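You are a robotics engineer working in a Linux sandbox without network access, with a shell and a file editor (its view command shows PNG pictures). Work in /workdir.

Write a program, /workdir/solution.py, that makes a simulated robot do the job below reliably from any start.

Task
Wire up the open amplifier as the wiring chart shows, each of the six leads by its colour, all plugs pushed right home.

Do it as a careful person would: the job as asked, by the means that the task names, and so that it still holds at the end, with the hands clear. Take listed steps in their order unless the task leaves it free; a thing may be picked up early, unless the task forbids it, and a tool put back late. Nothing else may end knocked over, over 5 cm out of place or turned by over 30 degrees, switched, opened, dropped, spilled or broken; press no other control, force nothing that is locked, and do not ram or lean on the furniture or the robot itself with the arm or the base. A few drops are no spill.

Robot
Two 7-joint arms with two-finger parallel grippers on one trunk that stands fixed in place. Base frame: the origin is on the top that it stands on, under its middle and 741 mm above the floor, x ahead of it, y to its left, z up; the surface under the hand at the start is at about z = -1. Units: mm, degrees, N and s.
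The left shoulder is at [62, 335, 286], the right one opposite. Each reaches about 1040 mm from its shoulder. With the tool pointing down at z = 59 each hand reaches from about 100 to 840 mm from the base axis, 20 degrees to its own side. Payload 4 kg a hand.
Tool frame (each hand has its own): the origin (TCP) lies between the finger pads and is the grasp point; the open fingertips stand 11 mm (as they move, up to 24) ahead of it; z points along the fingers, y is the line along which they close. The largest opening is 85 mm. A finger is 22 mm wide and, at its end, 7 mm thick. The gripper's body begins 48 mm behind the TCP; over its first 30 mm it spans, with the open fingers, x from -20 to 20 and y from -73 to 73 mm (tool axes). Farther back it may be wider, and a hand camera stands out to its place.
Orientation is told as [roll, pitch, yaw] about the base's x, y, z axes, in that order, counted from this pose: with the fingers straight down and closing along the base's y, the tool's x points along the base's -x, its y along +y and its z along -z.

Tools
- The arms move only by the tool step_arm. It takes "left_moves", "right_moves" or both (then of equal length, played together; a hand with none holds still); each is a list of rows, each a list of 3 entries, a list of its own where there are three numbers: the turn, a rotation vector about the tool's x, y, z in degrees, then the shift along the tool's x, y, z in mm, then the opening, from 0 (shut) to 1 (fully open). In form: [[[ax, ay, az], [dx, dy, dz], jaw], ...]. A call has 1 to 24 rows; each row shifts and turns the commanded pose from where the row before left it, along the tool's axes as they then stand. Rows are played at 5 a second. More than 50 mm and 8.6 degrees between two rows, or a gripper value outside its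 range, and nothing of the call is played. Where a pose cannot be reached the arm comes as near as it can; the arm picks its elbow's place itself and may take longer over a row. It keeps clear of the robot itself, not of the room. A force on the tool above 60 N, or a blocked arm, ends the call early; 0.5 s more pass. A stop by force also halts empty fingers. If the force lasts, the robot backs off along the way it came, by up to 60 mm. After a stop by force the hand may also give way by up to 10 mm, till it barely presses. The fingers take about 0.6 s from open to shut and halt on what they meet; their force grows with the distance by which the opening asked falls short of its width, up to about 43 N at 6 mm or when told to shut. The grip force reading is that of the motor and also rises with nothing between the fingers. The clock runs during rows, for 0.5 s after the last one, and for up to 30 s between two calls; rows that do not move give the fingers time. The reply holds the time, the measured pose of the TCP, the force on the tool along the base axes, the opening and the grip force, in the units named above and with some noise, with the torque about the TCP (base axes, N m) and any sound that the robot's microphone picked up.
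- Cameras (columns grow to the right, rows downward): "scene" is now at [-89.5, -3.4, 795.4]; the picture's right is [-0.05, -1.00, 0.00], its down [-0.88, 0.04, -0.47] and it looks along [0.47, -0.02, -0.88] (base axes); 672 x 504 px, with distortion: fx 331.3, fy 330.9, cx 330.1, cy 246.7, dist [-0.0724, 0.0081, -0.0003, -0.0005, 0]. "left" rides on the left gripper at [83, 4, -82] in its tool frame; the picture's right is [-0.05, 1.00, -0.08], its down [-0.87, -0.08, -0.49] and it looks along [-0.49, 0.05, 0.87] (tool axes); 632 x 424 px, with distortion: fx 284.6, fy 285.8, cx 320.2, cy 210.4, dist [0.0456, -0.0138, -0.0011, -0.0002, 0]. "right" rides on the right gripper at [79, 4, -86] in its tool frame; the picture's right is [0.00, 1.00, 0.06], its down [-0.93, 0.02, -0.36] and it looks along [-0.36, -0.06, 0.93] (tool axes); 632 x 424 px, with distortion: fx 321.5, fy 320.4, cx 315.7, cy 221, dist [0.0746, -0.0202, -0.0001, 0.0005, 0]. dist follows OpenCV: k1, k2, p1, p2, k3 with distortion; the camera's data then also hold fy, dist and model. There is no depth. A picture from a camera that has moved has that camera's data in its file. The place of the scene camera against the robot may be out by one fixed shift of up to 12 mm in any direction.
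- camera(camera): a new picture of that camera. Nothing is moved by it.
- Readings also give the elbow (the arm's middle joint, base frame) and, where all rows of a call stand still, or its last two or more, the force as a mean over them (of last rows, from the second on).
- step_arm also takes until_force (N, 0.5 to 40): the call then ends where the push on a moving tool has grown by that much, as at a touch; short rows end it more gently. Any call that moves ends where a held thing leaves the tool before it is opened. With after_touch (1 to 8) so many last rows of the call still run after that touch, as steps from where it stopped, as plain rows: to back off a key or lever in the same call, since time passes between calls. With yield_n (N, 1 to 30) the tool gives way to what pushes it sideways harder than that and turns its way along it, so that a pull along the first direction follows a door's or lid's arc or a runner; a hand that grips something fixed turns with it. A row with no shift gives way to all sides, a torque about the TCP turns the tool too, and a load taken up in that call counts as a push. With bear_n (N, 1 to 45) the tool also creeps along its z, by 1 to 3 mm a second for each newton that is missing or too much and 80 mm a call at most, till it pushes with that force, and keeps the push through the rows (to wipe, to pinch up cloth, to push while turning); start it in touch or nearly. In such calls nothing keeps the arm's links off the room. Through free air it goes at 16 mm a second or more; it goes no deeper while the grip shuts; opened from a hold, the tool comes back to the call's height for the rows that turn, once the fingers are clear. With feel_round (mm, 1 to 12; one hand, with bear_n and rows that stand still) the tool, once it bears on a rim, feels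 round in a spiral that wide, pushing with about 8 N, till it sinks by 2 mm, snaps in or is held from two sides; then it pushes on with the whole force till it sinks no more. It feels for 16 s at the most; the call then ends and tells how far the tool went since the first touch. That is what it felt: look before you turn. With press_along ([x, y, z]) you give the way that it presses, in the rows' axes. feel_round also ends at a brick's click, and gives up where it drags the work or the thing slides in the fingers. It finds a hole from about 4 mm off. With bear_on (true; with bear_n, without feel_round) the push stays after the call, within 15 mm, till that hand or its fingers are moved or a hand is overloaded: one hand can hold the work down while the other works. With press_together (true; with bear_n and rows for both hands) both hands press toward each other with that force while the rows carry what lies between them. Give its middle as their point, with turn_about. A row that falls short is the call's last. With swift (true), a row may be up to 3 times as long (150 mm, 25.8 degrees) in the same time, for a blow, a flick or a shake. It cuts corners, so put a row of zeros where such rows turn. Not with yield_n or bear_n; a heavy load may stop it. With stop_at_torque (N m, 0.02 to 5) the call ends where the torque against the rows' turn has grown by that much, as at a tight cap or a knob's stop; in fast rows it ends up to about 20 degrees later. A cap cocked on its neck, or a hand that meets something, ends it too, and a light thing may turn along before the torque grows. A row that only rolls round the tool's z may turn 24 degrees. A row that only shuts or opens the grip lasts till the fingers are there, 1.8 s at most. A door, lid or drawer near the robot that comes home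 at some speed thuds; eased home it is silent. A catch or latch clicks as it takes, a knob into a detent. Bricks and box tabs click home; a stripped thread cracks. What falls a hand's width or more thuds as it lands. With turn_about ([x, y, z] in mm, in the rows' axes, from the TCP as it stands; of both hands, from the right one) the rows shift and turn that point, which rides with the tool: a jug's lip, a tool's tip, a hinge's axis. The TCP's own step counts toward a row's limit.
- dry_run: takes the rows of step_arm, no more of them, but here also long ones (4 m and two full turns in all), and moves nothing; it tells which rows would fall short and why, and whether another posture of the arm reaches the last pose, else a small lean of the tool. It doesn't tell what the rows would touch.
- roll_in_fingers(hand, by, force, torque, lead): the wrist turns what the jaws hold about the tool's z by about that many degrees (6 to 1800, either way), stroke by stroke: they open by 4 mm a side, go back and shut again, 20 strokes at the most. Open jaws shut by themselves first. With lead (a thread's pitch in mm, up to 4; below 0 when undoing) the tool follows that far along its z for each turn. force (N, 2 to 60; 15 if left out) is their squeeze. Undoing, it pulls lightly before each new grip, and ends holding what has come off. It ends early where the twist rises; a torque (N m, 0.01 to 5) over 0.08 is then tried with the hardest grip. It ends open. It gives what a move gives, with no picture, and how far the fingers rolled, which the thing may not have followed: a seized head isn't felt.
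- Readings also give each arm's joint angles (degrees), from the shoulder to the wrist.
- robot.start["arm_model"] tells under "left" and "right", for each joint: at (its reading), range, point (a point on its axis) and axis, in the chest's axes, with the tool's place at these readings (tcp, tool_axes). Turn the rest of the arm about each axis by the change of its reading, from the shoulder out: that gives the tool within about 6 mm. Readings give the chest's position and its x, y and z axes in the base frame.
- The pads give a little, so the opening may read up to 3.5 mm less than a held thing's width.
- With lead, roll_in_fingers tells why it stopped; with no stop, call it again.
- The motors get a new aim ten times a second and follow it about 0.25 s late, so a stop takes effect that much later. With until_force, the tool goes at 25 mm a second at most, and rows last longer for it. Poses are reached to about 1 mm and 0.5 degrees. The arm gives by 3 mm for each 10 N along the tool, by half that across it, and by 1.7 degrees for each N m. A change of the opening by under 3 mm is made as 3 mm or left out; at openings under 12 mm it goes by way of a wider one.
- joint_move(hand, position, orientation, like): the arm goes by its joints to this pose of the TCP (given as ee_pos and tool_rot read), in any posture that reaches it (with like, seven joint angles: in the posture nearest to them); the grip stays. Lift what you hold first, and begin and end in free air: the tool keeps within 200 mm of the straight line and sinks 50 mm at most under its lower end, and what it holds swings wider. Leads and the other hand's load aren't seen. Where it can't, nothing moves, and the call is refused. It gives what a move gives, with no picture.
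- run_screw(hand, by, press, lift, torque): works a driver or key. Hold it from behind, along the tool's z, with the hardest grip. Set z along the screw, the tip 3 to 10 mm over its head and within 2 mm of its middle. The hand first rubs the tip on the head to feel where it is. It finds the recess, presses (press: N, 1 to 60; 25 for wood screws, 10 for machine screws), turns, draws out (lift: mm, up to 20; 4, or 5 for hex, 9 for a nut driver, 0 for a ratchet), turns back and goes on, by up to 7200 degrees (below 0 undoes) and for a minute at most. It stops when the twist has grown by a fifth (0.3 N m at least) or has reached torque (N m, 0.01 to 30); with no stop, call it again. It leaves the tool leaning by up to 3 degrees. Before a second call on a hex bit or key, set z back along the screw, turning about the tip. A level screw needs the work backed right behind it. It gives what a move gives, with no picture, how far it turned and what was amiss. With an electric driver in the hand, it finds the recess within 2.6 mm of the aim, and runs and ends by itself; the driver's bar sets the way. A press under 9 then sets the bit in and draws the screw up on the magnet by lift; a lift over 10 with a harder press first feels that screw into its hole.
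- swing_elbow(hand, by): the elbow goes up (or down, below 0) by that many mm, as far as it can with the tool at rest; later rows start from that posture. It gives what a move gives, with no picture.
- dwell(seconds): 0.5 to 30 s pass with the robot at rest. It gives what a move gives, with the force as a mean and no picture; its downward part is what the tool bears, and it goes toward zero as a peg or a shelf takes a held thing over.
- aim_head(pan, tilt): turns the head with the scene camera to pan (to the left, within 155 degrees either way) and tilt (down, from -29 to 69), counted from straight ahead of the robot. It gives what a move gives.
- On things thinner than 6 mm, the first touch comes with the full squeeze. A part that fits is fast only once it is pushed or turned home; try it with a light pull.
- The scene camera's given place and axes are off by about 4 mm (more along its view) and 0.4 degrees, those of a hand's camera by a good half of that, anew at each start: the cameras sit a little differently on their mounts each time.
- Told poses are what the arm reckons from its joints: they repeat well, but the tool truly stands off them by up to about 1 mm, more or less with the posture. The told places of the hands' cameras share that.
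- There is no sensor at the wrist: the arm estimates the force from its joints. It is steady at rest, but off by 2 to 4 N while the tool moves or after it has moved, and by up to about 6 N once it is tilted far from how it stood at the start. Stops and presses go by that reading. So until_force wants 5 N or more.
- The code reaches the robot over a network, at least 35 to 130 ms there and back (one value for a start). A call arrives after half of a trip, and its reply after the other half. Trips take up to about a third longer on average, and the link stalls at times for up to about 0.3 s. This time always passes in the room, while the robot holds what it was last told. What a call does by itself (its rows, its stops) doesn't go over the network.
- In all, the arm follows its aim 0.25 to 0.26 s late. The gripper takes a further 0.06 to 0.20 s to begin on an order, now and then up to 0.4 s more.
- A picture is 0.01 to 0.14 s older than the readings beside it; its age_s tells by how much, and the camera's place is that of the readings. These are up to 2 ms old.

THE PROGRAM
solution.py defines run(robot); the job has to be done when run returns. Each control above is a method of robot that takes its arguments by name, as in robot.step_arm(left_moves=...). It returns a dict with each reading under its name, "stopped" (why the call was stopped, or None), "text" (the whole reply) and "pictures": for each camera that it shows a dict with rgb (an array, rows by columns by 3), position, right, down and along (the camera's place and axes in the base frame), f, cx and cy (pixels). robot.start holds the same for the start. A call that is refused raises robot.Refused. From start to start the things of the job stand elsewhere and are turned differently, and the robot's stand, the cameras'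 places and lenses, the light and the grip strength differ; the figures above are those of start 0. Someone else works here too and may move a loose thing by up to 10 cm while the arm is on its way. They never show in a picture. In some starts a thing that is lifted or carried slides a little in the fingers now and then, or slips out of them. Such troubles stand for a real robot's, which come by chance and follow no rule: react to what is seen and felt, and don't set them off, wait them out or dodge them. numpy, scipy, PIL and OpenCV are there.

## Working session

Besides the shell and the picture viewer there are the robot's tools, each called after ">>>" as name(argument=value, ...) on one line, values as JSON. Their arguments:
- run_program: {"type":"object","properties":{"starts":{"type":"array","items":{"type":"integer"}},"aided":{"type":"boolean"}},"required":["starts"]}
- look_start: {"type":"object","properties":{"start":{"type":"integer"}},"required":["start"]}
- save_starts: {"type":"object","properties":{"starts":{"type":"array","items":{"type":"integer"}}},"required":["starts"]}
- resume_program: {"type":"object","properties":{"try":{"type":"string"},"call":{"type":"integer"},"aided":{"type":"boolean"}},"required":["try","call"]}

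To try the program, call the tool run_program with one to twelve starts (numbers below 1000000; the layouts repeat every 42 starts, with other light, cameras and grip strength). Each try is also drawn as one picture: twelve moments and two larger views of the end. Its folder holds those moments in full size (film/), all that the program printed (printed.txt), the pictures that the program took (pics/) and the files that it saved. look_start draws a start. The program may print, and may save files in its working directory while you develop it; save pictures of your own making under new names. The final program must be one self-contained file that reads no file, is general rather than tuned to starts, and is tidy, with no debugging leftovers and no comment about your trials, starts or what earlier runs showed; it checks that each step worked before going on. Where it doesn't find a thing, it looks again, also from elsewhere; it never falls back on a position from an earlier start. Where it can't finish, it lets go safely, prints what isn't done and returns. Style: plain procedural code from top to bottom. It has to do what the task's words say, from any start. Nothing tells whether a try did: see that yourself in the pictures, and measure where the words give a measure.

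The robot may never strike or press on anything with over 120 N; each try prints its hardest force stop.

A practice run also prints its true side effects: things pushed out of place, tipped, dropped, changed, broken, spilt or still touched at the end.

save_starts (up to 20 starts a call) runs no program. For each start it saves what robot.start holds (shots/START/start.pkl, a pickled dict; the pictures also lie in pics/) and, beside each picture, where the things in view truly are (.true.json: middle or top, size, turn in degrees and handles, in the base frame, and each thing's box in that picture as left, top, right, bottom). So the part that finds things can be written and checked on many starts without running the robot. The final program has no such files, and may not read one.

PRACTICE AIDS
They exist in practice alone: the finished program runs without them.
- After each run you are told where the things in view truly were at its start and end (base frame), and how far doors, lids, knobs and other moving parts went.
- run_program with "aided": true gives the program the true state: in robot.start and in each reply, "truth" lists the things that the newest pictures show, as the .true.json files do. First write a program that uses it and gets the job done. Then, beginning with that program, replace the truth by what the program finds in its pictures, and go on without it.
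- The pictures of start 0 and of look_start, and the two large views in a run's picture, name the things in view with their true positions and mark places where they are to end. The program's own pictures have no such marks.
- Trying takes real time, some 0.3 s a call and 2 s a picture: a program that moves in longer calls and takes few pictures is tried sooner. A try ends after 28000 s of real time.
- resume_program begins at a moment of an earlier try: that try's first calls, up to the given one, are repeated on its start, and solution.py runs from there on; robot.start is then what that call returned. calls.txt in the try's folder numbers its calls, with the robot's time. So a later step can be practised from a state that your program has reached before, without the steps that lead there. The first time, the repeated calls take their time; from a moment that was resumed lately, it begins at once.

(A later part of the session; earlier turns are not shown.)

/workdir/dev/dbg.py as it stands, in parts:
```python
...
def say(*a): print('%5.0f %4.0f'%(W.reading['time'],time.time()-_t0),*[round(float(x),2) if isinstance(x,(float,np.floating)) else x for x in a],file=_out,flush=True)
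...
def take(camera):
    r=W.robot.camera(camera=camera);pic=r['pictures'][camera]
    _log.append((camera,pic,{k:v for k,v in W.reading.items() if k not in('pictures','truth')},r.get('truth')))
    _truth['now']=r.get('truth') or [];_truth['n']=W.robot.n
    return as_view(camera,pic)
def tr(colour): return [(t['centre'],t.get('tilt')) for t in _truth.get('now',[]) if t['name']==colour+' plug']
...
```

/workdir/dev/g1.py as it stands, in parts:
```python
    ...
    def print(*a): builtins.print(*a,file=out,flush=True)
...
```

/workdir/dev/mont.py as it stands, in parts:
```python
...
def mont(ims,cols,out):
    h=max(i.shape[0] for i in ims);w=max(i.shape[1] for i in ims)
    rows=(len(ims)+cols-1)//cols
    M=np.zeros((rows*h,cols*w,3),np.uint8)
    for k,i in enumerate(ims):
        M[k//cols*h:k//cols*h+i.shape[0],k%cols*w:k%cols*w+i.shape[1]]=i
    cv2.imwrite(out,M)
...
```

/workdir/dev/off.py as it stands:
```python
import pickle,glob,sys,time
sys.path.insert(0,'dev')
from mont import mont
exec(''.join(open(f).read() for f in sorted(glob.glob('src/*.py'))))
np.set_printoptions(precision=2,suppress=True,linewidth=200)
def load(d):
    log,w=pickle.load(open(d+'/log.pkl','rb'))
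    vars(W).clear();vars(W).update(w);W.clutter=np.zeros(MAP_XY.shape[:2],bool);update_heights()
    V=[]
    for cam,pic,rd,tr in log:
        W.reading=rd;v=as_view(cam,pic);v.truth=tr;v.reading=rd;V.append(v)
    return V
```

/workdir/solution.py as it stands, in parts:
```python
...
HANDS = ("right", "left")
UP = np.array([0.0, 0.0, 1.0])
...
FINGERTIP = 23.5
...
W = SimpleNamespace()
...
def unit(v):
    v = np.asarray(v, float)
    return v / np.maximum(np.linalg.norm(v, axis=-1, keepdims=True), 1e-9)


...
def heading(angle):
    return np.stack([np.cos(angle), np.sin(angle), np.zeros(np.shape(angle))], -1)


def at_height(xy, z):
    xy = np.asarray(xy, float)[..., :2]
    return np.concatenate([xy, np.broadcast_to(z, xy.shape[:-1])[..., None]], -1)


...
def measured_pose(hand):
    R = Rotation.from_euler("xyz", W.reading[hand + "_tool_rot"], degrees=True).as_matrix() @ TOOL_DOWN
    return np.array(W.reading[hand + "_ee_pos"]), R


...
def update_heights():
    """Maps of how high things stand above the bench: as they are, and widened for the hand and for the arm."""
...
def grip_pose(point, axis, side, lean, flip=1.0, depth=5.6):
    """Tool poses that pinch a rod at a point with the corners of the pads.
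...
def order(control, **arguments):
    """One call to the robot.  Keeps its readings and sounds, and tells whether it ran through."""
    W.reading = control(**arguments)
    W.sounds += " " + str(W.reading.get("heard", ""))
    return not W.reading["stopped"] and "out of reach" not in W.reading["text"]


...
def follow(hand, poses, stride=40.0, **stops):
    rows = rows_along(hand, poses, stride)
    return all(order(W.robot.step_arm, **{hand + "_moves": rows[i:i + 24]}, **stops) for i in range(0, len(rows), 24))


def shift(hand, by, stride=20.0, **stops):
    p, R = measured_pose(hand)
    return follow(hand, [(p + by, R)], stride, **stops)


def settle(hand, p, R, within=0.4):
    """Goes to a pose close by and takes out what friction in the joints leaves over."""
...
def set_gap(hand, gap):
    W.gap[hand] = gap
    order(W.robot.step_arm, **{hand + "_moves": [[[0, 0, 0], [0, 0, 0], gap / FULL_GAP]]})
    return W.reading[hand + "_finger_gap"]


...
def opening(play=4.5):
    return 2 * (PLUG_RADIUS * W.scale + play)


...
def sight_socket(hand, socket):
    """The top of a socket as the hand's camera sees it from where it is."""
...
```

View /workdir/runs/012_start0/film.png

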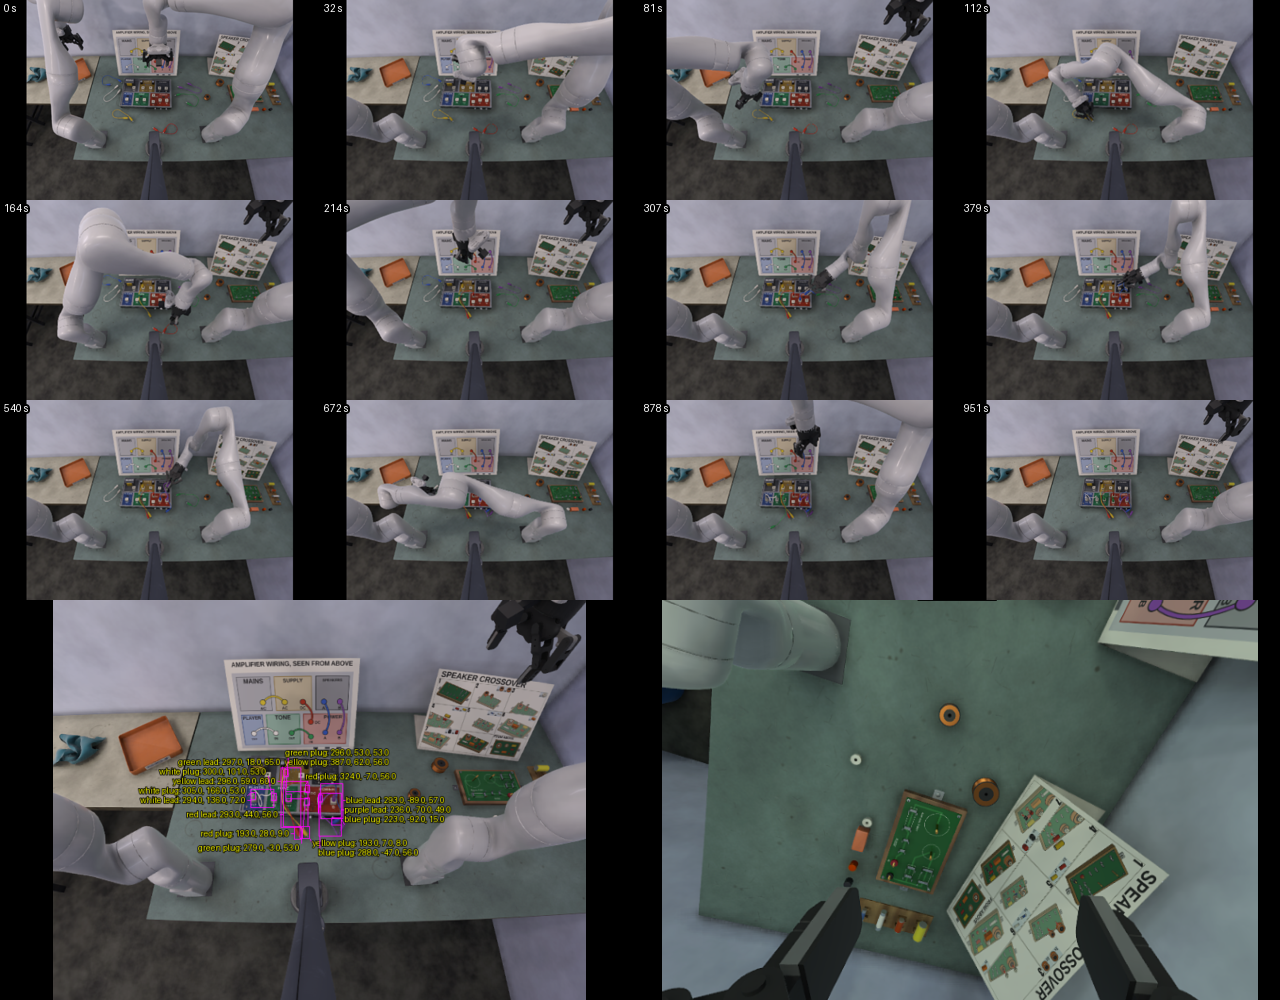

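```bash
cd /workdir && awk '($1>=417&&$1<=444)||($1>=755&&$1<=841)||($1>=1506&&$1<=1545)' runs/012_start1/log.txt | cut -c1-150; sed -n 1,3p runs/012_start1/calls.txt | cut -c1-200; grep -n camera runs/012_start1/calls.txt | awk '{printf "%s %s %s; ", $1,$2,$3}' | cut -c1-3000
```

```text
  417  505   sight #213 [ 1.3 -0.4 -0.4] [1, 2, 3, 5, 7, 9]
  417  505     true in hand [ 0.9 -0.6  0.6] tilt 1
  424  514     probe 7 [-0.5 -1.2  7.7] [0.7, -0.8, 0.9] 13.6
  429  523     probe 7 [ 2.  -0.4  9. ] [0.2, -0.4, -0.7] 13.6
  435  532     probe 7 [-1.9 -0.4  7.9] [2.2, -0.6, 0.6] 13.6
  440  541     probe 7 [-0.3  0.   6.6] [2.2, 0.2, 0.6] 13.6
  440  543   heard snap
  442  543     probe 24 [-0.8 -0.6 -1.6] [1.5, -0.7, 21.4] 13.6
  444  545     probe 24 [-1.1 -0.5 -4.2] [-1.5, -5.6, 39.0] 14.0
  444  545   PUSH 9 True call 239
  755  948   sight #421 [ 0.2  0.3 -0.6] [6, 10]
  755  948     true in hand [ 0.1 -0.1  0.6] tilt 2
  760  956     probe 7 [-0.4 -0.6  8. ] [2.8, -0.6, 1.7] 13.6
  764  963     probe 7 [ 1.1 -0.8  7. ] [0.8, -1.4, 0.4] 13.6
  765  966     probe 24 [ 0.6 -1.  -2.2] [0.0, 0.2, 20.3] 13.6
  767  968     probe 40 [ 0.5 -1.1 -4.4] [1.4, -7.7, 51.3] 13.6
  768  971     probe 40 [ 0.9 -0.9 -4.2] [1.4, -0.7, 1.7] 13.6
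  772  976     probe 7 [-2.3  0.2  4.3] [1.6, -0.3, 0.5] 13.6
  773  980     probe 24 [-6.9 -0.3 -4.3] [-1.5, 2.6, 23.5] 13.6
  775  983     probe 40 [-7.1 -0.3 -4.4] [-2.7, -9.4, 50.4] 13.6
  776  986     probe 40 [-8.4  0.3 -3.7] [0.4, -0.1, 1.4] 13.6
  782  997     probe 7 [0.6 1.8 3.1] [1.0, -1.6, 0.0] 13.6
  784 1000     probe 24 [ 0.2  1.6 -4.6] [0.9, -0.7, 0.6] 13.6
  786 1004     probe 40 [ 0.1  1.8 -4.5] [1.6, -0.3, 0.5] 13.6
  788 1008     probe 40 [ 0.2  1.7 -4.5] [0.1, -0.2, 1.7] 13.6
  793 1018     probe 7 [-0.6 -2.1  3. ] [1.6, 0.0, 0.0] 13.6
  795 1022     probe 24 [-0.1 -2.5 -4.5] [2.5, -0.4, 0.7] 13.6
  797 1026     probe 40 [-0.3 -2.4 -4.4] [1.3, -1.2, 0.8] 13.6
  799 1030     probe 40 [ 0.  -2.5 -4.4] [1.0, 0.2, 2.9] 13.6
  803 1038     probe 7 [5.  0.2 2.8] [1.2, -0.5, 0.7] 13.6
  805 1042     probe 24 [ 4.4  0.1 -4.3] [0.9, -0.2, 0.3] 13.6
  807 1045     probe 40 [ 4.   0.3 -4.4] [-0.5, 0.3, 2.9] 13.6
  809 1049     probe 40 [ 6.  -0.1 -4.7] [0.7, -2.7, 2.2] 13.6
  814 1059     probe 7 [-4.4  0.   4.2] [1.9, 1.1, 1.2] 13.6
  816 1063     probe 24 [-4.5 -1.  -4.5] [2.1, -0.6, 0.6] 13.6
  818 1066     probe 40 [-5.4 -0.7 -4.3] [0.6, 1.0, 1.4] 13.6
  820 1069     probe 40 [-4.7 -0.7 -4.2] [-1.1, 0.0, 3.5] 13.6
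  824 1076     probe 7 [6.2 0.5 4.1] [0.6, -0.5, 1.4] 13.6
  826 1079     probe 24 [ 5.9 -0.1 -4.7] [-0.2, -0.6, 1.1] 13.6
  827 1083     probe 40 [ 6.  -0.1 -5. ] [1.2, -0.8, -0.5] 13.6
  829 1086     probe 40 [ 6.4 -0.1 -5.4] [0.0, -1.6, 1.4] 13.6
  835 1096     probe 7 [-7.  -0.4  2.9] [0.7, -0.8, 0.5] 13.6
  837 1100     probe 24 [-7.6 -0.3 -4.4] [1.2, 0.4, 1.3] 13.6
  838 1103     probe 40 [-7.8 -0.3 -4.4] [1.0, 0.5, 3.4] 13.6
  840 1107     probe 40 [-7.6 -0.7 -4.1] [0.3, -0.8, 2.7] 13.6
  841 1108   PUSH 10 False call 490
 1506 1949   sight #858 [ 0.6 -0.2  1.2] [10]
 1506 1949     true in hand [-2.2 -0.  -0.5] tilt 1
 1510 1959     probe 7 [-0.3  0.3  7.6] [-0.6, 1.6, 8.4] 13.6
 1515 1974     probe 7 [ 1.  -0.4  6.6] [1.8, 0.5, 2.7] 13.6
 1517 1979     probe 24 [-0.7 -0.3 -0.6] [-0.5, 3.6, 23.7] 13.6
 1519 1984     probe 40 [-0.6 -0.3 -6.1] [-6.1, 8.1, 52.0] 13.6
 1520 1987     probe 40 [-0.4 -0.2 -6. ] [0.0, 0.9, 4.1] 13.6
 1525 2001     probe 7 [-2.  -0.4  3. ] [0.1, 0.9, 1.7] 13.6
 1527 2006     probe 24 [-3.1 -0.1 -5. ] [-2.2, 4.7, 21.7] 13.6
 1528 2011     probe 40 [-3.9 -0.1 -6.2] [-10.5, 9.6, 55.5] 13.6
 1530 2014     probe 40 [-3.7  0.  -5.6] [-0.4, 0.0, 2.6] 13.6
 1533 2022     probe 7 [0.5 1.4 3.2] [0.7, -0.1, 3.1] 13.6
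 1534 2026     probe 24 [-3.7 -0.1 -5.9] [3.3, 0.7, 20.0] 13.6
 1536 2031     probe 40 [-3.7 -0.1 -6. ] [-4.5, 6.6, 56.5] 13.6
 1537 2034     probe 40 [-3.2 -0.2 -5.5] [0.0, 0.7, 3.8] 13.6
 1542 2048     probe 7 [-0.1 -1.5  3.5] [1.6, 1.0, 1.5] 13.6
 1544 2052     probe 24 [-3.3 -1.8 -4.5] [1.9, 4.2, 21.2] 13.6
1 15.6 s joint_move
2 17.5 s joint_move
3 17.6 s camera
3:3 17.6 s; 5:5 23.9 s; 7:7 32.1 s; 9:9 41.7 s; 11:11 47.0 s; 13:13 49.2 s; 15:15 52.7 s; 18:18 69.5 s; 20:20 76.0 s; 22:22 84.8 s; 24:24 88.9 s; 26:26 92.1 s; 28:28 94.4 s; 30:30 101.8 s; 36:36 119.3 s; 41:41 124.5 s; 51:51 146.2 s; 54:54 153.1 s; 59:59 158.4 s; 65:65 172.3 s; 81:81 194.9 s; 84:84 210.7 s; 89:89 216.3 s; 92:92 222.0 s; 167:167 329.7 s; 172:172 343.4 s; 175:175 349.2 s; 180:180 354.6 s; 184:184 364.3 s; 199:199 386.0 s; 202:202 402.9 s; 209:209 409.9 s; 213:213 417.3 s; 245:245 461.3 s; 249:249 478.0 s; 255:255 484.4 s; 260:260 497.3 s; 273:273 516.2 s; 279:279 529.6 s; 284:284 534.8 s; 289:289 547.7 s; 370:370 665.2 s; 373:373 676.1 s; 378:378 681.5 s; 387:387 693.9 s; 390:390 699.7 s; 396:396 705.9 s; 405:405 716.9 s; 412:412 742.1 s; 417:417 747.5 s; 421:421 755.1 s; 500:500 865.0 s; 503:503 874.5 s; 508:508 879.7 s; 517:517 891.5 s; 523:523 913.9 s; 530:530 921.0 s; 540:540 935.4 s; 544:544 951.2 s; 549:549 956.4 s; 553:553 967.1 s; 568:568 989.4 s; 572:572 1008.1 s; 577:577 1013.4 s; 582:582 1025.4 s; 596:596 1046.4 s; 599:599 1057.4 s; 604:604 1062.8 s; 613:613 1078.0 s; 618:618 1106.8 s; 623:623 1112.2 s; 627:627 1121.7 s; 641:641 1143.9 s; 644:644 1161.0 s; 649:649 1166.4 s; 654:654 1179.5 s; 668:668 1206.0 s; 671:671 1211.5 s; 677:677 1217.6 s; 681:681 1226.2 s; 696:696 1250.3 s; 702:702 1271.6 s; 707:707 1277.2 s; 712:712 1284.8 s; 780:780 1381.7 s; 786:786 1400.1 s; 791:791 1405.7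 s; 800:800 1417.0 s; 803:803 1421.9 s; 809:809 1428.2 s; 812:812 1433.9 s; 827:827 1456.1 s; 829:829 1458.8 s; 832:832 1471.8 s; 837:837 1477.0 s; 846:846 1490.0 s; 849:849 1494.9 s; 855:855 1501.1 s; 858:858 1506.3 s; 937:937 1616.1 s; 939:939 1619.2 s; 941:941 1620.9 s; 943:943 1625.2 s; 945:945 1628.8 s; 
```

```bash
cd /workdir && ls runs/012_start1/film; ls runs/012_start1/pics | grep png | tr '\n' ' '; cat dev/mont.py; cat > /tmp/a.py <<'E'
exec(open('dev/off.py').read())
V=load('runs/012_start1')
print([(i,round(v.reading['time'])) for i,v in enumerate(V)])
from PIL import Image
sel=[i for i,v in enumerate(V) if round(v.reading['time']) in (742,747,755,1506,548,865)]
for i in sel: Image.fromarray(V[i].rgb.astype('uint8')).save('/tmp/v%d.png'%i)
import os
os.system('python3 dev/mont.py /tmp/m.png 2 1 '+' '.join('/tmp/v%d.png'%i for i in sel))
E
python3 /tmp/a.py
```

```text
00_0s.png
01_53s.png
02_121s.png
03_181s.png
04_260s.png
05_403s.png
06_560s.png
07_858s.png
08_1008s.png
09_1177s.png
10_1451s.png
11_1632s.png
000_left.png 000_right.png 000_scene.png 004_right.png 007_right.png 010_right.png 013_right.png 016_right.png 018_right.png 021_right.png 025_left.png 028_left.png 031_left.png 033_left.png 036_left.png 038_left.png 041_left.png 049_right.png 055_right.png 067_right.png 071_right.png 077_right.png 084_right.png 1001_right.png 1003_right.png 1005_right.png 102_right.png 106_right.png 111_right.png 115_right.png 197_left.png 203_right.png 206_right.png 211_right.png 216_right.png 232_right.png 236_right.png 243_right.png 247_right.png 281_left.png 286_left.png 292_left.png 297_left.png 311_left.png 317_right.png 323_right.png 328_right.png 413_left.png 416_left.png 421_left.png 431_left.png 434_left.png 440_left.png 449_left.png 457_right.png 462_right.png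 466_right.png 548_left.png 551_left.png 556_left.png 565_left.png 572_right.png 579_right.png 589_right.png 593_right.png 599_right.png 603_right.png 618_right.png 623_right.png 628_right.png 633_right.png 647_right.png 650_right.png 656_right.png 665_right.png 670_left.png 675_left.png 680_left.png 694_left.png 697_left.png 702_left.png 708_left.png 722_right.png 725_right.png 731_right.png 735_right.png 751_right.png 757_left.png 762_left.png 767_left.png 837_right.png 843_left.png 848_left.png 857_left.png 860_left.png 866_left.png 869_left.png 885_left.png 887_left.png 890_left.png 895_left.png 904_left.png 907_left.png 913_left.png 916_left.png 997_right.png 999_right.png import sys,cv2,numpy as np
def mont(ims,cols,out):
    h=max(i.shape[0] for i in ims);w=max(i.shape[1] for i in ims)
    rows=(len(ims)+cols-1)//cols
    M=np.zeros((rows*h,cols*w,3),np.uint8)
    for k,i in enumerate(ims):
        M[k//cols*h:k//cols*h+i.shape[0],k%cols*w:k%cols*w+i.shape[1]]=i
    cv2.imwrite(out,M)
if __name__=='__main__':
    out=sys.argv[1];cols=int(sys.argv[2]);sc=float(sys.argv[3])
    ims=[]
    for f in sys.argv[4:]:
        i=cv2.imread(f); i=cv2.resize(i,None,fx=sc,fy=sc,interpolation=cv2.INTER_CUBIC if sc>1 else cv2.INTER_AREA)
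        cv2.putText(i,f[-28:],(2,12),0,0.4,(0,255,255),1); ims.append(i)
    mont(ims,cols,out)
[(0, 18), (1, 24), (2, 32), (3, 42), (4, 47), (5, 49), (6, 53), (7, 69), (8, 76), (9, 85), (10, 89), (11, 92), (12, 94), (13, 102), (14, 119), (15, 124), (16, 146), (17, 153), (18, 158), (19, 172), (20, 195), (21, 211), (22, 216), (23, 222), (24, 330), (25, 343), (26, 349), (27, 354), (28, 364), (29, 386), (30, 403), (31, 410), (32, 417), (33, 461), (34, 478), (35, 484), (36, 497), (37, 516), (38, 530), (39, 535), (40, 548), (41, 665), (42, 676), (43, 681), (44, 694), (45, 700), (46, 706), (47, 717), (48, 742), (49, 747), (50, 755), (51, 865), (52, 874), (53, 880), (54, 891), (55, 914), (56, 921), (57, 935), (58, 951), (59, 956), (60, 967), (61, 989), (62, 1008), (63, 1013), (64, 1025), (65, 1046), (66, 1057), (67, 1063), (68, 1078), (69, 1107), (70, 1112), (71, 1122), (72, 1144), (73, 1161), (74, 1166), (75, 1179), (76, 1206), (77, 1212), (78, 1218), (79, 1226), (80, 1250), (81, 1272), (82, 1277), (83, 1285), (84, 1382), (85, 1400), (86, 1406), (87, 1417), (88, 1422), (89, 1428), (90, 1434), (91, 1456), (92, 1459), (93, 1472), (94, 1477), (95, 1490), (96, 1495), (97, 1501), (98, 1506), (99, 1616), (100, 1619), (101, 1621), (102, 1625), (103, 1629)]
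```

View /tmp/m.png

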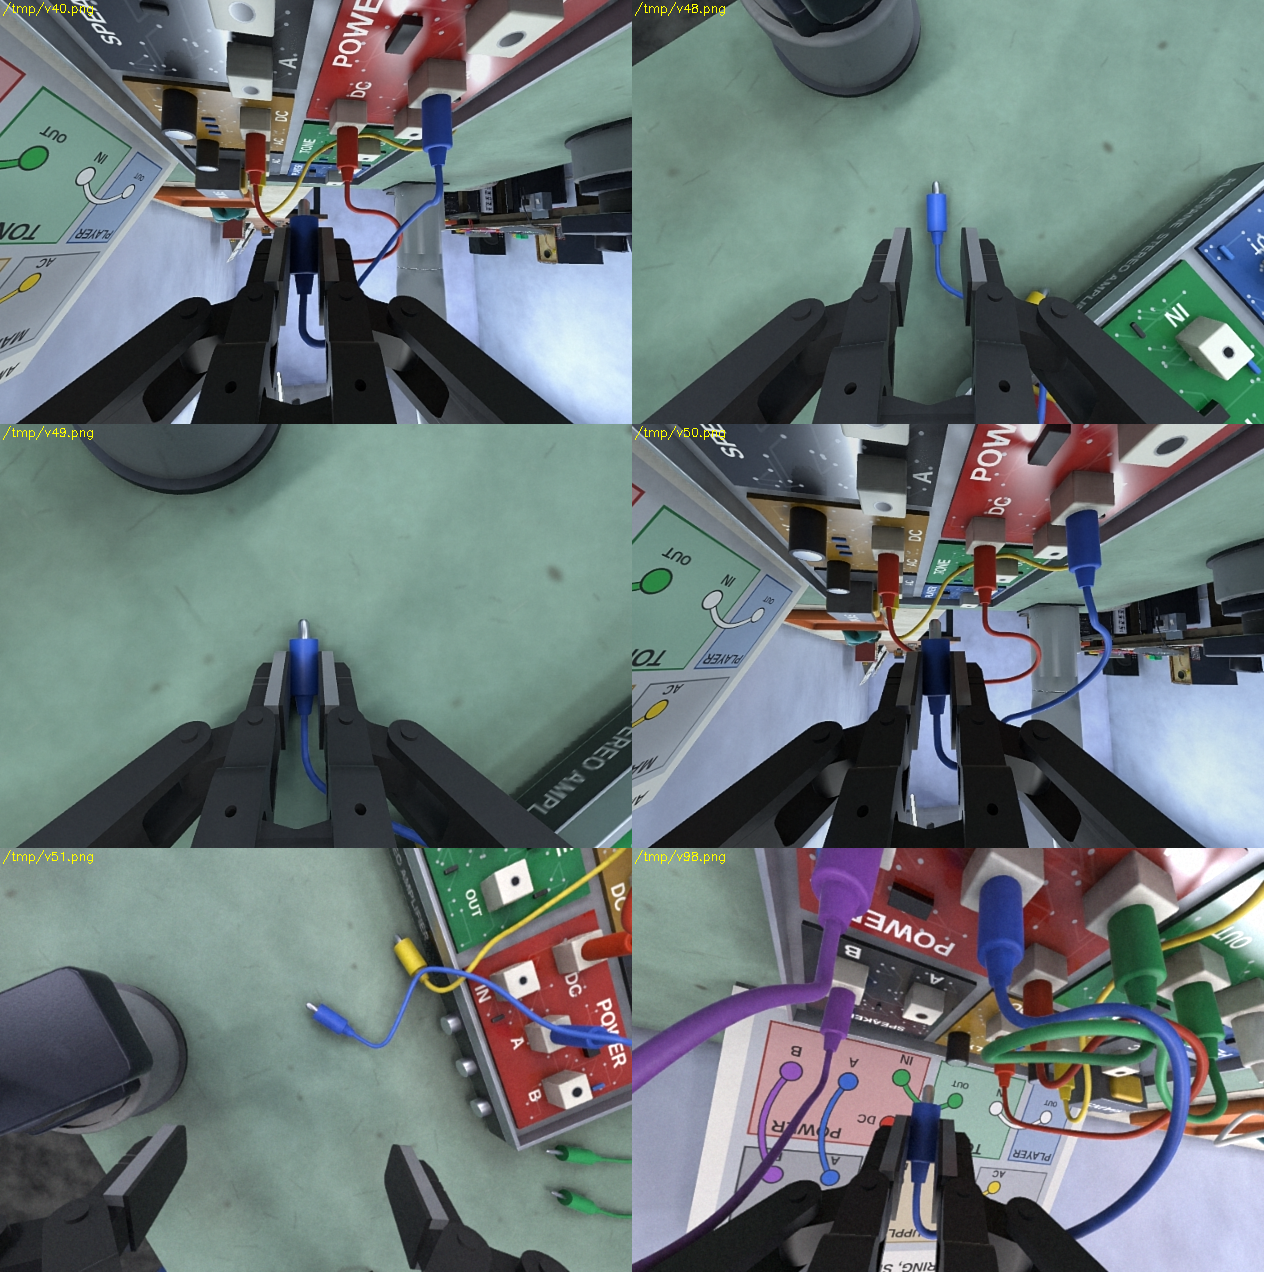

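```bash
cd /workdir && cat dev/mk.sh; cat > dev/res.py <<'E'

def restore(robot,d):
    set_up(robot)
    w=pickle.load(open('/workdir/runs/'+d+'/log.pkl','rb'))[1]
    for k in ('camera_fix','white','scale','bench','wiring','amp_middle','amp_yaw','chart','ground','camera_mount','arm'): setattr(W,k,w[k])
    update_heights()
_su=set_up
def set_up(robot):
    st=dict(robot.start)
    if 'arm_model' not in st or any(h not in st.get('pictures',{}) for h in HANDS):
        s0=pickle.load(open('/workdir/shots/0/start.pkl','rb'))
        class F: start=s0
        _su(F);W.robot=robot
        order(robot.dwell,seconds=0.5)
    else: _su(robot)
E
cat > dev/x1.py <<'E'
def _run(robot):
    restore(robot,'012_start1');W.seated={8:'yellow',4:'red',9:'red',5:'blue'};update_heights()
    h='right';W.gap[h]=0;_truth['c']='blue'
    face=np.array([11.4,-0.1,32.]);_truth['face']=face
    R=grip_pose(np.zeros(3),-UP,heading(np.radians(-80)),35.)[1]
    seat=sight_socket(h,10)-R@face;pin=9*W.scale;toward=unit(-R[:,2]*[1,1,0])
    def T(s):
        a=[(t['centre'],t.get('tilt')) for t in W.reading.get('truth',[]) if t['name']=='blue plug']
        take(h);say(s,a,tr('blue'),W.reading['stopped'],W.reading[h+'_ft_torque'])
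    here=measured_pose(h)[0]
    follow(h,[(at_height(0.25*here+0.75*seat,seat[2]+pin+22),R)],20.)
    for al in (0,2.2):
        settle(h,seat+al*toward+(pin+5)*UP,R);T('above')
        shift(h,-11*UP,3.,until_force=7);T('probe')
        if al==0: shift(h,(seat[2]+pin+5-measured_pose(h)[0][2])*UP)
    for i in range(7):
        shift(h,-2*UP,2.,until_force=24);T('push')
    shift(h,(seat[2]+pin+5-measured_pose(h)[0][2])*UP);T('up')
    say(W.reading['text'])
E
cat src/*.py dev/dbg.py dev/res.py dev/x1.py > solution.py; ls shots | head -3
```

```text
cd /workdir; cat src/*.py dev/dbg.py > solution.py; python -m py_compile solution.py && date
0
1
10
```

>>> resume_program(try="012_start1", call=421, aided=true)

```text
start 1: the program ran to its end; ended at 774 s after 31 calls; force stops 6, the hardest at 73 N; side effects: wa blue a is still touched; picture: runs/013_start1/film.png
truly, at the start (base frame, mm): yellow lead middle [149.0, 197.0, -1.0]; yellow plug middle [151.0, 111.0, 3.0], turned 69.0 degrees; yellow plug middle [245.0, 175.0, 3.0], turned -120.0 degrees; red lead middle [255.0, -382.0, -1.0]; red plug middle [215.0, -304.0, 3.0], turned 3.0 degrees; red plug middle [278.0, -315.0, 3.0], turned -163.0 degrees; white lead middle [366.0, 278.0, -1.0]; white plug middle [370.0, 200.0, 3.0], turned 27.0 degrees; white plug middle [440.0, 222.0, 3.0], turned -139.0 degrees; green lead middle [383.0, -305.0, -1.0]; green plug middle [312.0, -285.0, 3.0], turned -158.0 degrees; green plug middle [323.0, -239.0, 3.0], turned 60.0 degrees; blue lead middle [542.0, 324.0, -1.0]; blue plug middle [476.0, 263.0, 3.0], turned -36.0 degrees; blue plug middle [581.0, 246.0, 3.0], turned -168.0 degrees; purple lead middle [497.0, -329.0, -1.0]
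truly, at the end (base frame, mm): yellow lead middle [326.0, -22.0, 52.0]; yellow plug middle [400.0, 11.0, 56.0], turned -52.0 degrees; yellow plug middle [244.0, -23.0, 8.0], turned -101.0 degrees; red lead middle [340.0, -40.0, 109.0]; red plug middle [401.0, -43.0, 56.0], turned 171.0 degrees; red plug middle [342.0, -67.0, 56.0], turned 119.0 degrees; white lead middle [366.0, 278.0, -1.0]; white plug middle [370.0, 200.0, 3.0], turned 27.0 degrees; white plug middle [440.0, 222.0, 3.0], turned -139.0 degrees; green lead middle [383.0, -305.0, -1.0]; green plug middle [312.0, -285.0, 3.0], turned -158.0 degrees; green plug middle [323.0, -239.0, 3.0], turned 60.0 degrees; blue lead middle [340.0, -86.0, 100.0]; blue plug middle [402.0, -107.0, 60.0], turned -71.0 degrees; blue plug middle [308.0, -112.0, 56.0], turned -14.0 degrees; purple lead middle [497.0, -329.0, -1.0]
```

```bash
cd /workdir; cut -c1-260 runs/013_start1/log.txt; cd runs/013_start1/pics; python3 - <<'E'
import cv2,glob,sys
sys.path.insert(0,'/workdir/dev')
from mont import mont
fs=sorted(glob.glob('*_right.png'));print(fs)
mont([cv2.resize(cv2.imread(f)[150:300,255:355],None,fx=2,fy=2) for f in fs[-12:]],6,'/tmp/m.png')
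E
```

```text
  756  932   sight #2 [ 0.3 -0.3 -0.6] [10]
  756  932     true in hand [-0.5 -0.4  0.3] tilt 2
  759  937 above [([401.0, -105.0, 71.0], 2), ([307.0, -112.0, 56.0], 2)] [([401.0, -105.0, 71.0], 2), ([307.0, -112.0, 56.0], 2)] None [-0.21, -0.12, -0.12]
  760  940     probe 7 [-0.5 -0.8  7.6] [1.9, 0.4, 1.4] 13.6
  760  941 probe [([402.0, -105.0, 64.0], 1), ([307.0, -112.0, 56.0], 2)] [([402.0, -105.0, 64.0], 1), ([307.0, -112.0, 56.0], 2)] stopped in row 4 (right hand): the force on the tool changed by as much as was asked; the commanded pose now lies on the row's li
  765  948 above [([402.0, -108.0, 70.0], 1), ([307.0, -112.0, 56.0], 1)] [([402.0, -108.0, 70.0], 1), ([307.0, -112.0, 56.0], 1)] None [-0.11, -0.34, -0.07]
  766  951     probe 7 [ 1.4 -1.   8. ] [1.6, 1.5, 1.0] 13.6
  766  952 probe [([402.0, -107.0, 64.0], 1), ([308.0, -112.0, 56.0], 1)] [([402.0, -107.0, 64.0], 1), ([308.0, -112.0, 56.0], 1)] stopped in row 4 (right hand): the force on the tool changed by as much as was asked; the commanded pose now lies on the row's li
  767  953     probe 24 [ 1.5 -1.1  8. ] [1.6, 1.2, 5.6] 13.6
  767  953 push [([402.0, -107.0, 64.0], 1), ([308.0, -112.0, 56.0], 1)] [([402.0, -107.0, 64.0], 1), ([308.0, -112.0, 56.0], 1)] None [0.01, -0.09, -0.05]
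  768  954     probe 24 [ 1.5 -1.1  8. ] [1.2, 0.6, 9.9] 13.6
  768  955 push [([402.0, -107.0, 64.0], 1), ([308.0, -112.0, 56.0], 1)] [([402.0, -107.0, 64.0], 1), ([308.0, -112.0, 56.0], 1)] None [0.06, -0.05, -0.03]
  769  956     probe 24 [ 1.7 -0.9  5.4] [0.8, 1.9, 10.0] 13.6
  769  957 push [([402.0, -106.0, 62.0], 3), ([308.0, -112.0, 56.0], 1)] [([402.0, -106.0, 62.0], 3), ([308.0, -112.0, 56.0], 1)] None [0.08, -0.25, -0.25]
  770  958     probe 24 [ 1.6 -0.9  5. ] [0.5, 1.3, 11.7] 13.6
  770  959 push [([402.0, -106.0, 62.0], 3), ([308.0, -112.0, 56.0], 1)] [([402.0, -107.0, 62.0], 3), ([308.0, -112.0, 56.0], 1)] None [0.04, -0.25, -0.22]
  771  960     probe 24 [ 1.7 -1.1  4.3] [0.5, 0.8, 16.1] 13.6
  771  961 push [([402.0, -107.0, 61.0], 3), ([308.0, -112.0, 56.0], 1)] [([402.0, -107.0, 61.0], 3), ([308.0, -112.0, 56.0], 1)] None [-0.16, -0.27, -0.02]
  772  963     probe 24 [ 1.7 -1.3  3.9] [0.2, -0.3, 18.1] 13.6
  772  963 push [([402.0, -107.0, 60.0], 3), ([308.0, -112.0, 56.0], 1)] [([402.0, -107.0, 60.0], 3), ([308.0, -112.0, 56.0], 1)] None [0.22, -0.32, 0.04]
  773  965     probe 24 [ 1.8 -1.5  3.2] [0.3, -1.3, 21.0] 13.6
  773  965 push [([402.0, -107.0, 60.0], 4), ([308.0, -112.0, 56.0], 1)] [([402.0, -107.0, 60.0], 4), ([308.0, -112.0, 56.0], 1)] None [0.33, -0.23, 0.09]
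  774  967 up [([402.0, -107.0, 60.0], 4), ([308.0, -112.0, 56.0], 1)] [([402.0, -107.0, 60.0], 4), ([308.0, -112.0, 56.0], 1)] None [-0.06, -0.53, -0.06]
  774  967 time: 773.6
left_ee_pos: [278.1, 480.9, 512.4]
left_tool_rot: [5.4, -2.8, -25.4]
left_contact_force: [1.4, 0.4, -0.2]
left_ft_torque: [0.29, -0.1, -0.09]
left_finger_gap: 84.8
left_grasp_force: 0.1
left_joint angles: [-33.3, -8.1, 1.1, 76.0, 0.5, 106.0, -120.2]
left_elbow: [7.8, 302.0, 702.0]
right_ee_pos: [405.8, -127.2, 74.3]
right_tool_rot: [-0.5, -54.8, 100.4]
right_contact_force: [5.0, 4.0, -4.2]
right_ft_torque: [-0.06, -0.53, -0.06]
right_finger_gap: 13.6
right_grasp_force: 33.8
right_joint angles: [3.9, 50.2, 15.3, 117.9, -70.9, 69.8, -9.6]
right_elbow: [384.2, -313.9, 553.9]
right joints allow a turn about the tool's z of: [170.0, -320.0]
chest position: [-0.2, 0.0, 285.9]
chest axes: [[1.0, 0.0, -0.0001], [0.0, 1.0, 0.0], [0.0001, 0.0, 1.0]]
head pan, tilt: [-13.9, 62.0]
stops so far: 6, the hardest at 73 N
  774  967 END {8: 'yellow', 4: 'red', 9: 'red', 5: 'blue'}
['467_right.png', '469_right.png', '472_right.png', '474_right.png', '480_right.png', '482_right.png', '484_right.png', '486_right.png', '488_right.png', '490_right.png', '492_right.png', '495_right.png', '497_right.png', '499_right.png']
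```

View /tmp/m.png

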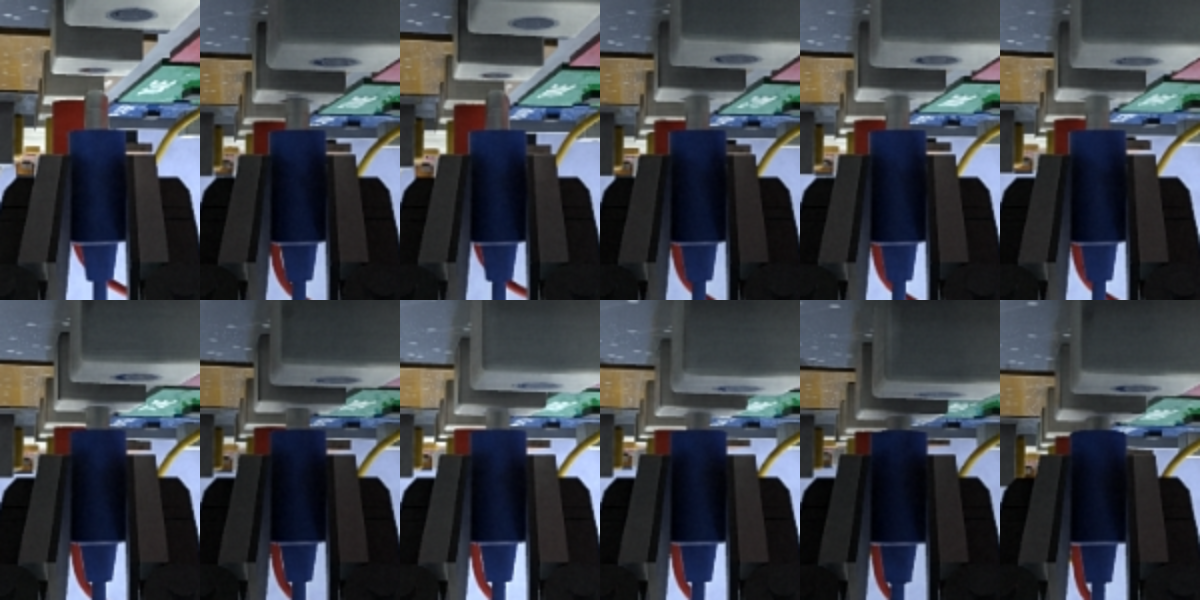

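```bash
cd /workdir && cat > dev/x1.py <<'E'
def _run(robot):
    restore(robot,'012_start1');W.seated={8:'yellow',4:'red',9:'red',5:'blue'};update_heights()
    h='right';W.gap[h]=0;_truth['c']='blue'
    face=np.array([11.4,-0.1,32.]);_truth['face']=face
    R=grip_pose(np.zeros(3),-UP,heading(np.radians(-80)),35.)[1]
    seat=sight_socket(h,10)-R@face;pin=9*W.scale;toward=unit(-R[:,2]*[1,1,0])
    def T(s):
        a=[(t['centre'],t.get('tilt')) for t in W.reading.get('truth',[]) if t['name']=='blue plug']
        say(s,a[:1],W.reading[h+'_tool_rot'],W.reading[h+'_grasp_force'])
    here=measured_pose(h)[0]
    follow(h,[(at_height(0.25*here+0.75*seat,seat[2]+pin+22),R)],20.)
    settle(h,seat+(pin+5)*UP,R);T('above')
    shift(h,-11*UP,3.,until_force=7);T('probe');say(W.reading['stopped'])
    for i in range(16):
        shift(h,-1.5*UP,2.,until_force=30);T('push')
        if W.reading[h+'_contact_force'][2]>40: break
    take(h)
    set_gap(h,opening());T('open')
    order(robot.dwell,seconds=0.5)
    say(measured_pose(h)[0]-seat)
E
cat src/*.py dev/dbg.py dev/res.py dev/x1.py > solution.py
```

```text
(no output)
```

>>> resume_program(try="012_start1", call=421, aided=true)

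```text
start 1: the program ran to its end; ended at 778 s after 27 calls; force stops 0; side effects: the hand isn't clear of wa blue a; picture: runs/014_start1/film.png
truly, at the start (base frame, mm): yellow lead middle [149.0, 197.0, -1.0]; yellow plug middle [151.0, 111.0, 3.0], turned 69.0 degrees; yellow plug middle [245.0, 175.0, 3.0], turned -120.0 degrees; red lead middle [255.0, -382.0, -1.0]; red plug middle [215.0, -304.0, 3.0], turned 3.0 degrees; red plug middle [278.0, -315.0, 3.0], turned -163.0 degrees; white lead middle [366.0, 278.0, -1.0]; white plug middle [370.0, 200.0, 3.0], turned 27.0 degrees; white plug middle [440.0, 222.0, 3.0], turned -139.0 degrees; green lead middle [383.0, -305.0, -1.0]; green plug middle [312.0, -285.0, 3.0], turned -158.0 degrees; green plug middle [323.0, -239.0, 3.0], turned 60.0 degrees; blue lead middle [542.0, 324.0, -1.0]; blue plug middle [476.0, 263.0, 3.0], turned -36.0 degrees; blue plug middle [581.0, 246.0, 3.0], turned -168.0 degrees; purple lead middle [497.0, -329.0, -1.0]
truly, at the end (base frame, mm): yellow lead middle [326.0, -22.0, 52.0]; yellow plug middle [400.0, 11.0, 56.0], turned -52.0 degrees; yellow plug middle [244.0, -23.0, 8.0], turned -101.0 degrees; red lead middle [340.0, -40.0, 109.0]; red plug middle [401.0, -43.0, 56.0], turned 170.0 degrees; red plug middle [342.0, -67.0, 56.0], turned 119.0 degrees; white lead middle [366.0, 278.0, -1.0]; white plug middle [370.0, 200.0, 3.0], turned 27.0 degrees; white plug middle [440.0, 222.0, 3.0], turned -139.0 degrees; green lead middle [383.0, -305.0, -1.0]; green plug middle [312.0, -285.0, 3.0], turned -158.0 degrees; green plug middle [323.0, -239.0, 3.0], turned 60.0 degrees; blue lead middle [338.0, -82.0, 98.0]; blue plug middle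 [402.0, -104.0, 60.0], turned -71.0 degrees; blue plug middle [308.0, -112.0, 56.0], turned -14.0 degrees; purple lead middle [497.0, -329.0, -1.0]
```

```bash
cd /workdir; cut -c1-400 runs/014_start1/log.txt
```

```text
  756    2   sight #2 [ 0.4 -0.3 -0.6] [10]
  756    2     true in hand [-0.6 -0.5  0.2] tilt 2
  761   10 above [([402.0, -106.0, 71.0], 1)] [0.1, -55.1, 99.8] 33.7
  762   12     probe 7 [ 0.2 -0.8  7.1] [2.2, 0.4, 6.4] 13.6
  762   12 probe [([402.0, -105.0, 63.0], 1)] [0.1, -55.1, 100.0] 34.3
  762   12 None
  763   14     probe 30 [ 0.2 -1.   5.9] [1.1, -1.4, 8.5] 13.6
  763   14 push [([402.0, -105.0, 62.0], 1)] [0.2, -55.1, 99.9] 33.7
  764   15     probe 30 [ 0.4 -0.8  5.3] [2.7, -2.4, 11.5] 13.6
  764   15 push [([402.0, -105.0, 62.0], 1)] [-0.1, -55.2, 100.1] 34.1
  765   16     probe 30 [ 0.2 -0.9  5. ] [2.1, -3.4, 13.3] 13.6
  765   16 push [([402.0, -105.0, 61.0], 1)] [-0.1, -55.3, 100.1] 33.4
  766   17     probe 30 [-0.1 -1.1  4.5] [2.3, -3.3, 14.4] 13.6
  766   17 push [([402.0, -105.0, 61.0], 1)] [-0.2, -55.4, 100.2] 33.9
  766   19     probe 30 [-0.1 -1.1  4.2] [2.8, -2.2, 16.2] 13.6
  766   19 push [([402.0, -105.0, 60.0], 1)] [-0.4, -55.6, 100.3] 34.1
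  767   20     probe 30 [-1.6 -1.5  3.3] [0.4, -1.5, 17.6] 13.6
  767   20 push [([402.0, -104.0, 60.0], 3)] [-0.4, -55.7, 100.4] 33.9
  768   21     probe 30 [-1.8 -1.6  2.9] [-0.7, 0.3, 20.1] 13.6
  768   21 push [([402.0, -104.0, 60.0], 4)] [-0.4, -55.9, 100.5] 33.6
  769   23     probe 30 [-2.  -1.6  2.4] [-0.8, 0.5, 20.4] 13.6
  769   23 push [([402.0, -104.0, 60.0], 4)] [-0.4, -56.0, 100.5] 33.7
  770   24     probe 30 [-2.3 -1.5  1.1] [-1.8, -0.8, 20.4] 13.6
  770   24 push [([402.0, -104.0, 60.0], 5)] [-0.4, -56.0, 100.5] 33.6
  770   25     probe 30 [-2.3 -1.4 -0.4] [-0.7, -0.3, 20.8] 13.6
  770   25 push [([402.0, -104.0, 60.0], 5)] [-0.4, -56.1, 100.5] 33.7
  771   26     probe 30 [-2.3 -1.3 -1.4] [-0.1, -0.9, 22.2] 13.6
  771   26 push [([402.0, -104.0, 60.0], 5)] [-0.4, -56.1, 100.5] 34.4
  772   27     probe 30 [-2.4 -1.2 -2.6] [-0.1, -0.9, 22.6] 13.6
  772   27 push [([402.0, -104.0, 60.0], 5)] [-0.4, -56.1, 100.5] 34.1
  773   28     probe 30 [-2.3 -1.1 -4.2] [0.3, 0.1, 23.9] 13.6
  773   28 push [([402.0, -104.0, 60.0], 5)] [-0.5, -56.2, 100.6] 34.2
  774   30     probe 30 [-2.3 -1.1 -4.4] [-0.6, -1.9, 27.3] 13.6
  774   30 push [([402.0, -104.0, 60.0], 4)] [-0.4, -56.2, 100.5] 33.5
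  774   31     probe 30 [-2.2 -1.2 -4.4] [-0.8, -2.4, 29.6] 13.6
  774   31 push [([402.0, -104.0, 60.0], 4)] [-0.3, -56.3, 100.5] 34.1
  775   32     probe 30 [-2.3 -1.2 -4.4] [-1.4, -3.0, 33.9] 13.6
  775   32 push [([402.0, -104.0, 60.0], 4)] [-0.3, -56.5, 100.5] 34.0
  777   35 open [([402.0, -104.0, 60.0], 4)] [-0.2, -56.7, 100.3] 0.1
  778   35 [ 0.9  1.7 -4.9]
  778   35 END {8: 'yellow', 4: 'red', 9: 'red', 5: 'blue'}
```

```bash
cd /workdir && cat > dev/x1.py <<'E'
def _run(robot):
    restore(robot,'012_start1');W.seated={8:'yellow',4:'red',9:'red',5:'blue'};update_heights()
    h='right';W.gap[h]=0;_truth['c']='blue'
    face=np.array([11.4,-0.1,32.]);_truth['face']=face
    R=grip_pose(np.zeros(3),-UP,heading(np.radians(-80)),35.)[1]
    top=sight_socket(h,10);seat=top-R@face;pin=9*W.scale;toward=unit(-R[:,2]*[1,1,0])
    def T(s):
        a=[(t['centre'],t.get('tilt')) for t in W.reading.get('truth',[]) if t['name']=='blue plug']
        say(s,a[:1],W.reading[h+'_tool_rot'],W.reading[h+'_grasp_force'],W.reading[h+'_finger_gap'])
    here=measured_pose(h)[0]
    follow(h,[(at_height(0.25*here+0.75*seat,seat[2]+pin+22),R)],20.)
    settle(h,seat+(pin+5)*UP,R);T('above')
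    shift(h,-24*UP,3.,until_force=15);T('probe');say(W.reading['stopped'])
    set_gap(h,opening());T('open')
    corner=np.array([11,0,FINGERTIP]);_truth['face']=corner
    goal=top+(25*W.scale+6.5)*UP-R@corner
    follow(h,[(goal,R)]);settle(h,goal,R);T('up');say(measured_pose(h)[0]-goal)
    set_gap(h,0);T('shut');take(h)
    for i in range(16):
        shift(h,-2*UP,2.,until_force=30);T('push')
        if W.reading[h+'_contact_force'][2]>45: break
    take(h)
    set_gap(h,opening());T('open')
E
cat src/*.py dev/dbg.py dev/res.py dev/x1.py > solution.py
```

```text
(no output)
```

>>> resume_program(try="012_start1", call=421, aided=true)

```text
start 1: the program ran to its end; ended at 779 s after 28 calls; force stops 0; side effects: the hand isn't clear of wa blue a; picture: runs/015_start1/film.png
truly, at the start (base frame, mm): yellow lead middle [149.0, 197.0, -1.0]; yellow plug middle [151.0, 111.0, 3.0], turned 69.0 degrees; yellow plug middle [245.0, 175.0, 3.0], turned -120.0 degrees; red lead middle [255.0, -382.0, -1.0]; red plug middle [215.0, -304.0, 3.0], turned 3.0 degrees; red plug middle [278.0, -315.0, 3.0], turned -163.0 degrees; white lead middle [366.0, 278.0, -1.0]; white plug middle [370.0, 200.0, 3.0], turned 27.0 degrees; white plug middle [440.0, 222.0, 3.0], turned -139.0 degrees; green lead middle [383.0, -305.0, -1.0]; green plug middle [312.0, -285.0, 3.0], turned -158.0 degrees; green plug middle [323.0, -239.0, 3.0], turned 60.0 degrees; blue lead middle [542.0, 324.0, -1.0]; blue plug middle [476.0, 263.0, 3.0], turned -36.0 degrees; blue plug middle [581.0, 246.0, 3.0], turned -168.0 degrees; purple lead middle [497.0, -329.0, -1.0]
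truly, at the end (base frame, mm): yellow lead middle [326.0, -22.0, 52.0]; yellow plug middle [400.0, 11.0, 56.0], turned -52.0 degrees; yellow plug middle [244.0, -23.0, 8.0], turned -101.0 degrees; red lead middle [340.0, -40.0, 108.0]; red plug middle [401.0, -43.0, 56.0], turned 170.0 degrees; red plug middle [342.0, -67.0, 56.0], turned 119.0 degrees; white lead middle [366.0, 278.0, -1.0]; white plug middle [370.0, 200.0, 3.0], turned 27.0 degrees; white plug middle [440.0, 222.0, 3.0], turned -139.0 degrees; green lead middle [383.0, -305.0, -1.0]; green plug middle [312.0, -285.0, 3.0], turned -158.0 degrees; green plug middle [323.0, -239.0, 3.0], turned 60.0 degrees; blue lead middle [337.0, -78.0, 97.0]; blue plug middle [402.0, -102.0, 61.0], turned -75.0 degrees; blue plug middle [308.0, -112.0, 56.0], turned -14.0 degrees; purple lead middle [497.0, -329.0, -1.0]
```

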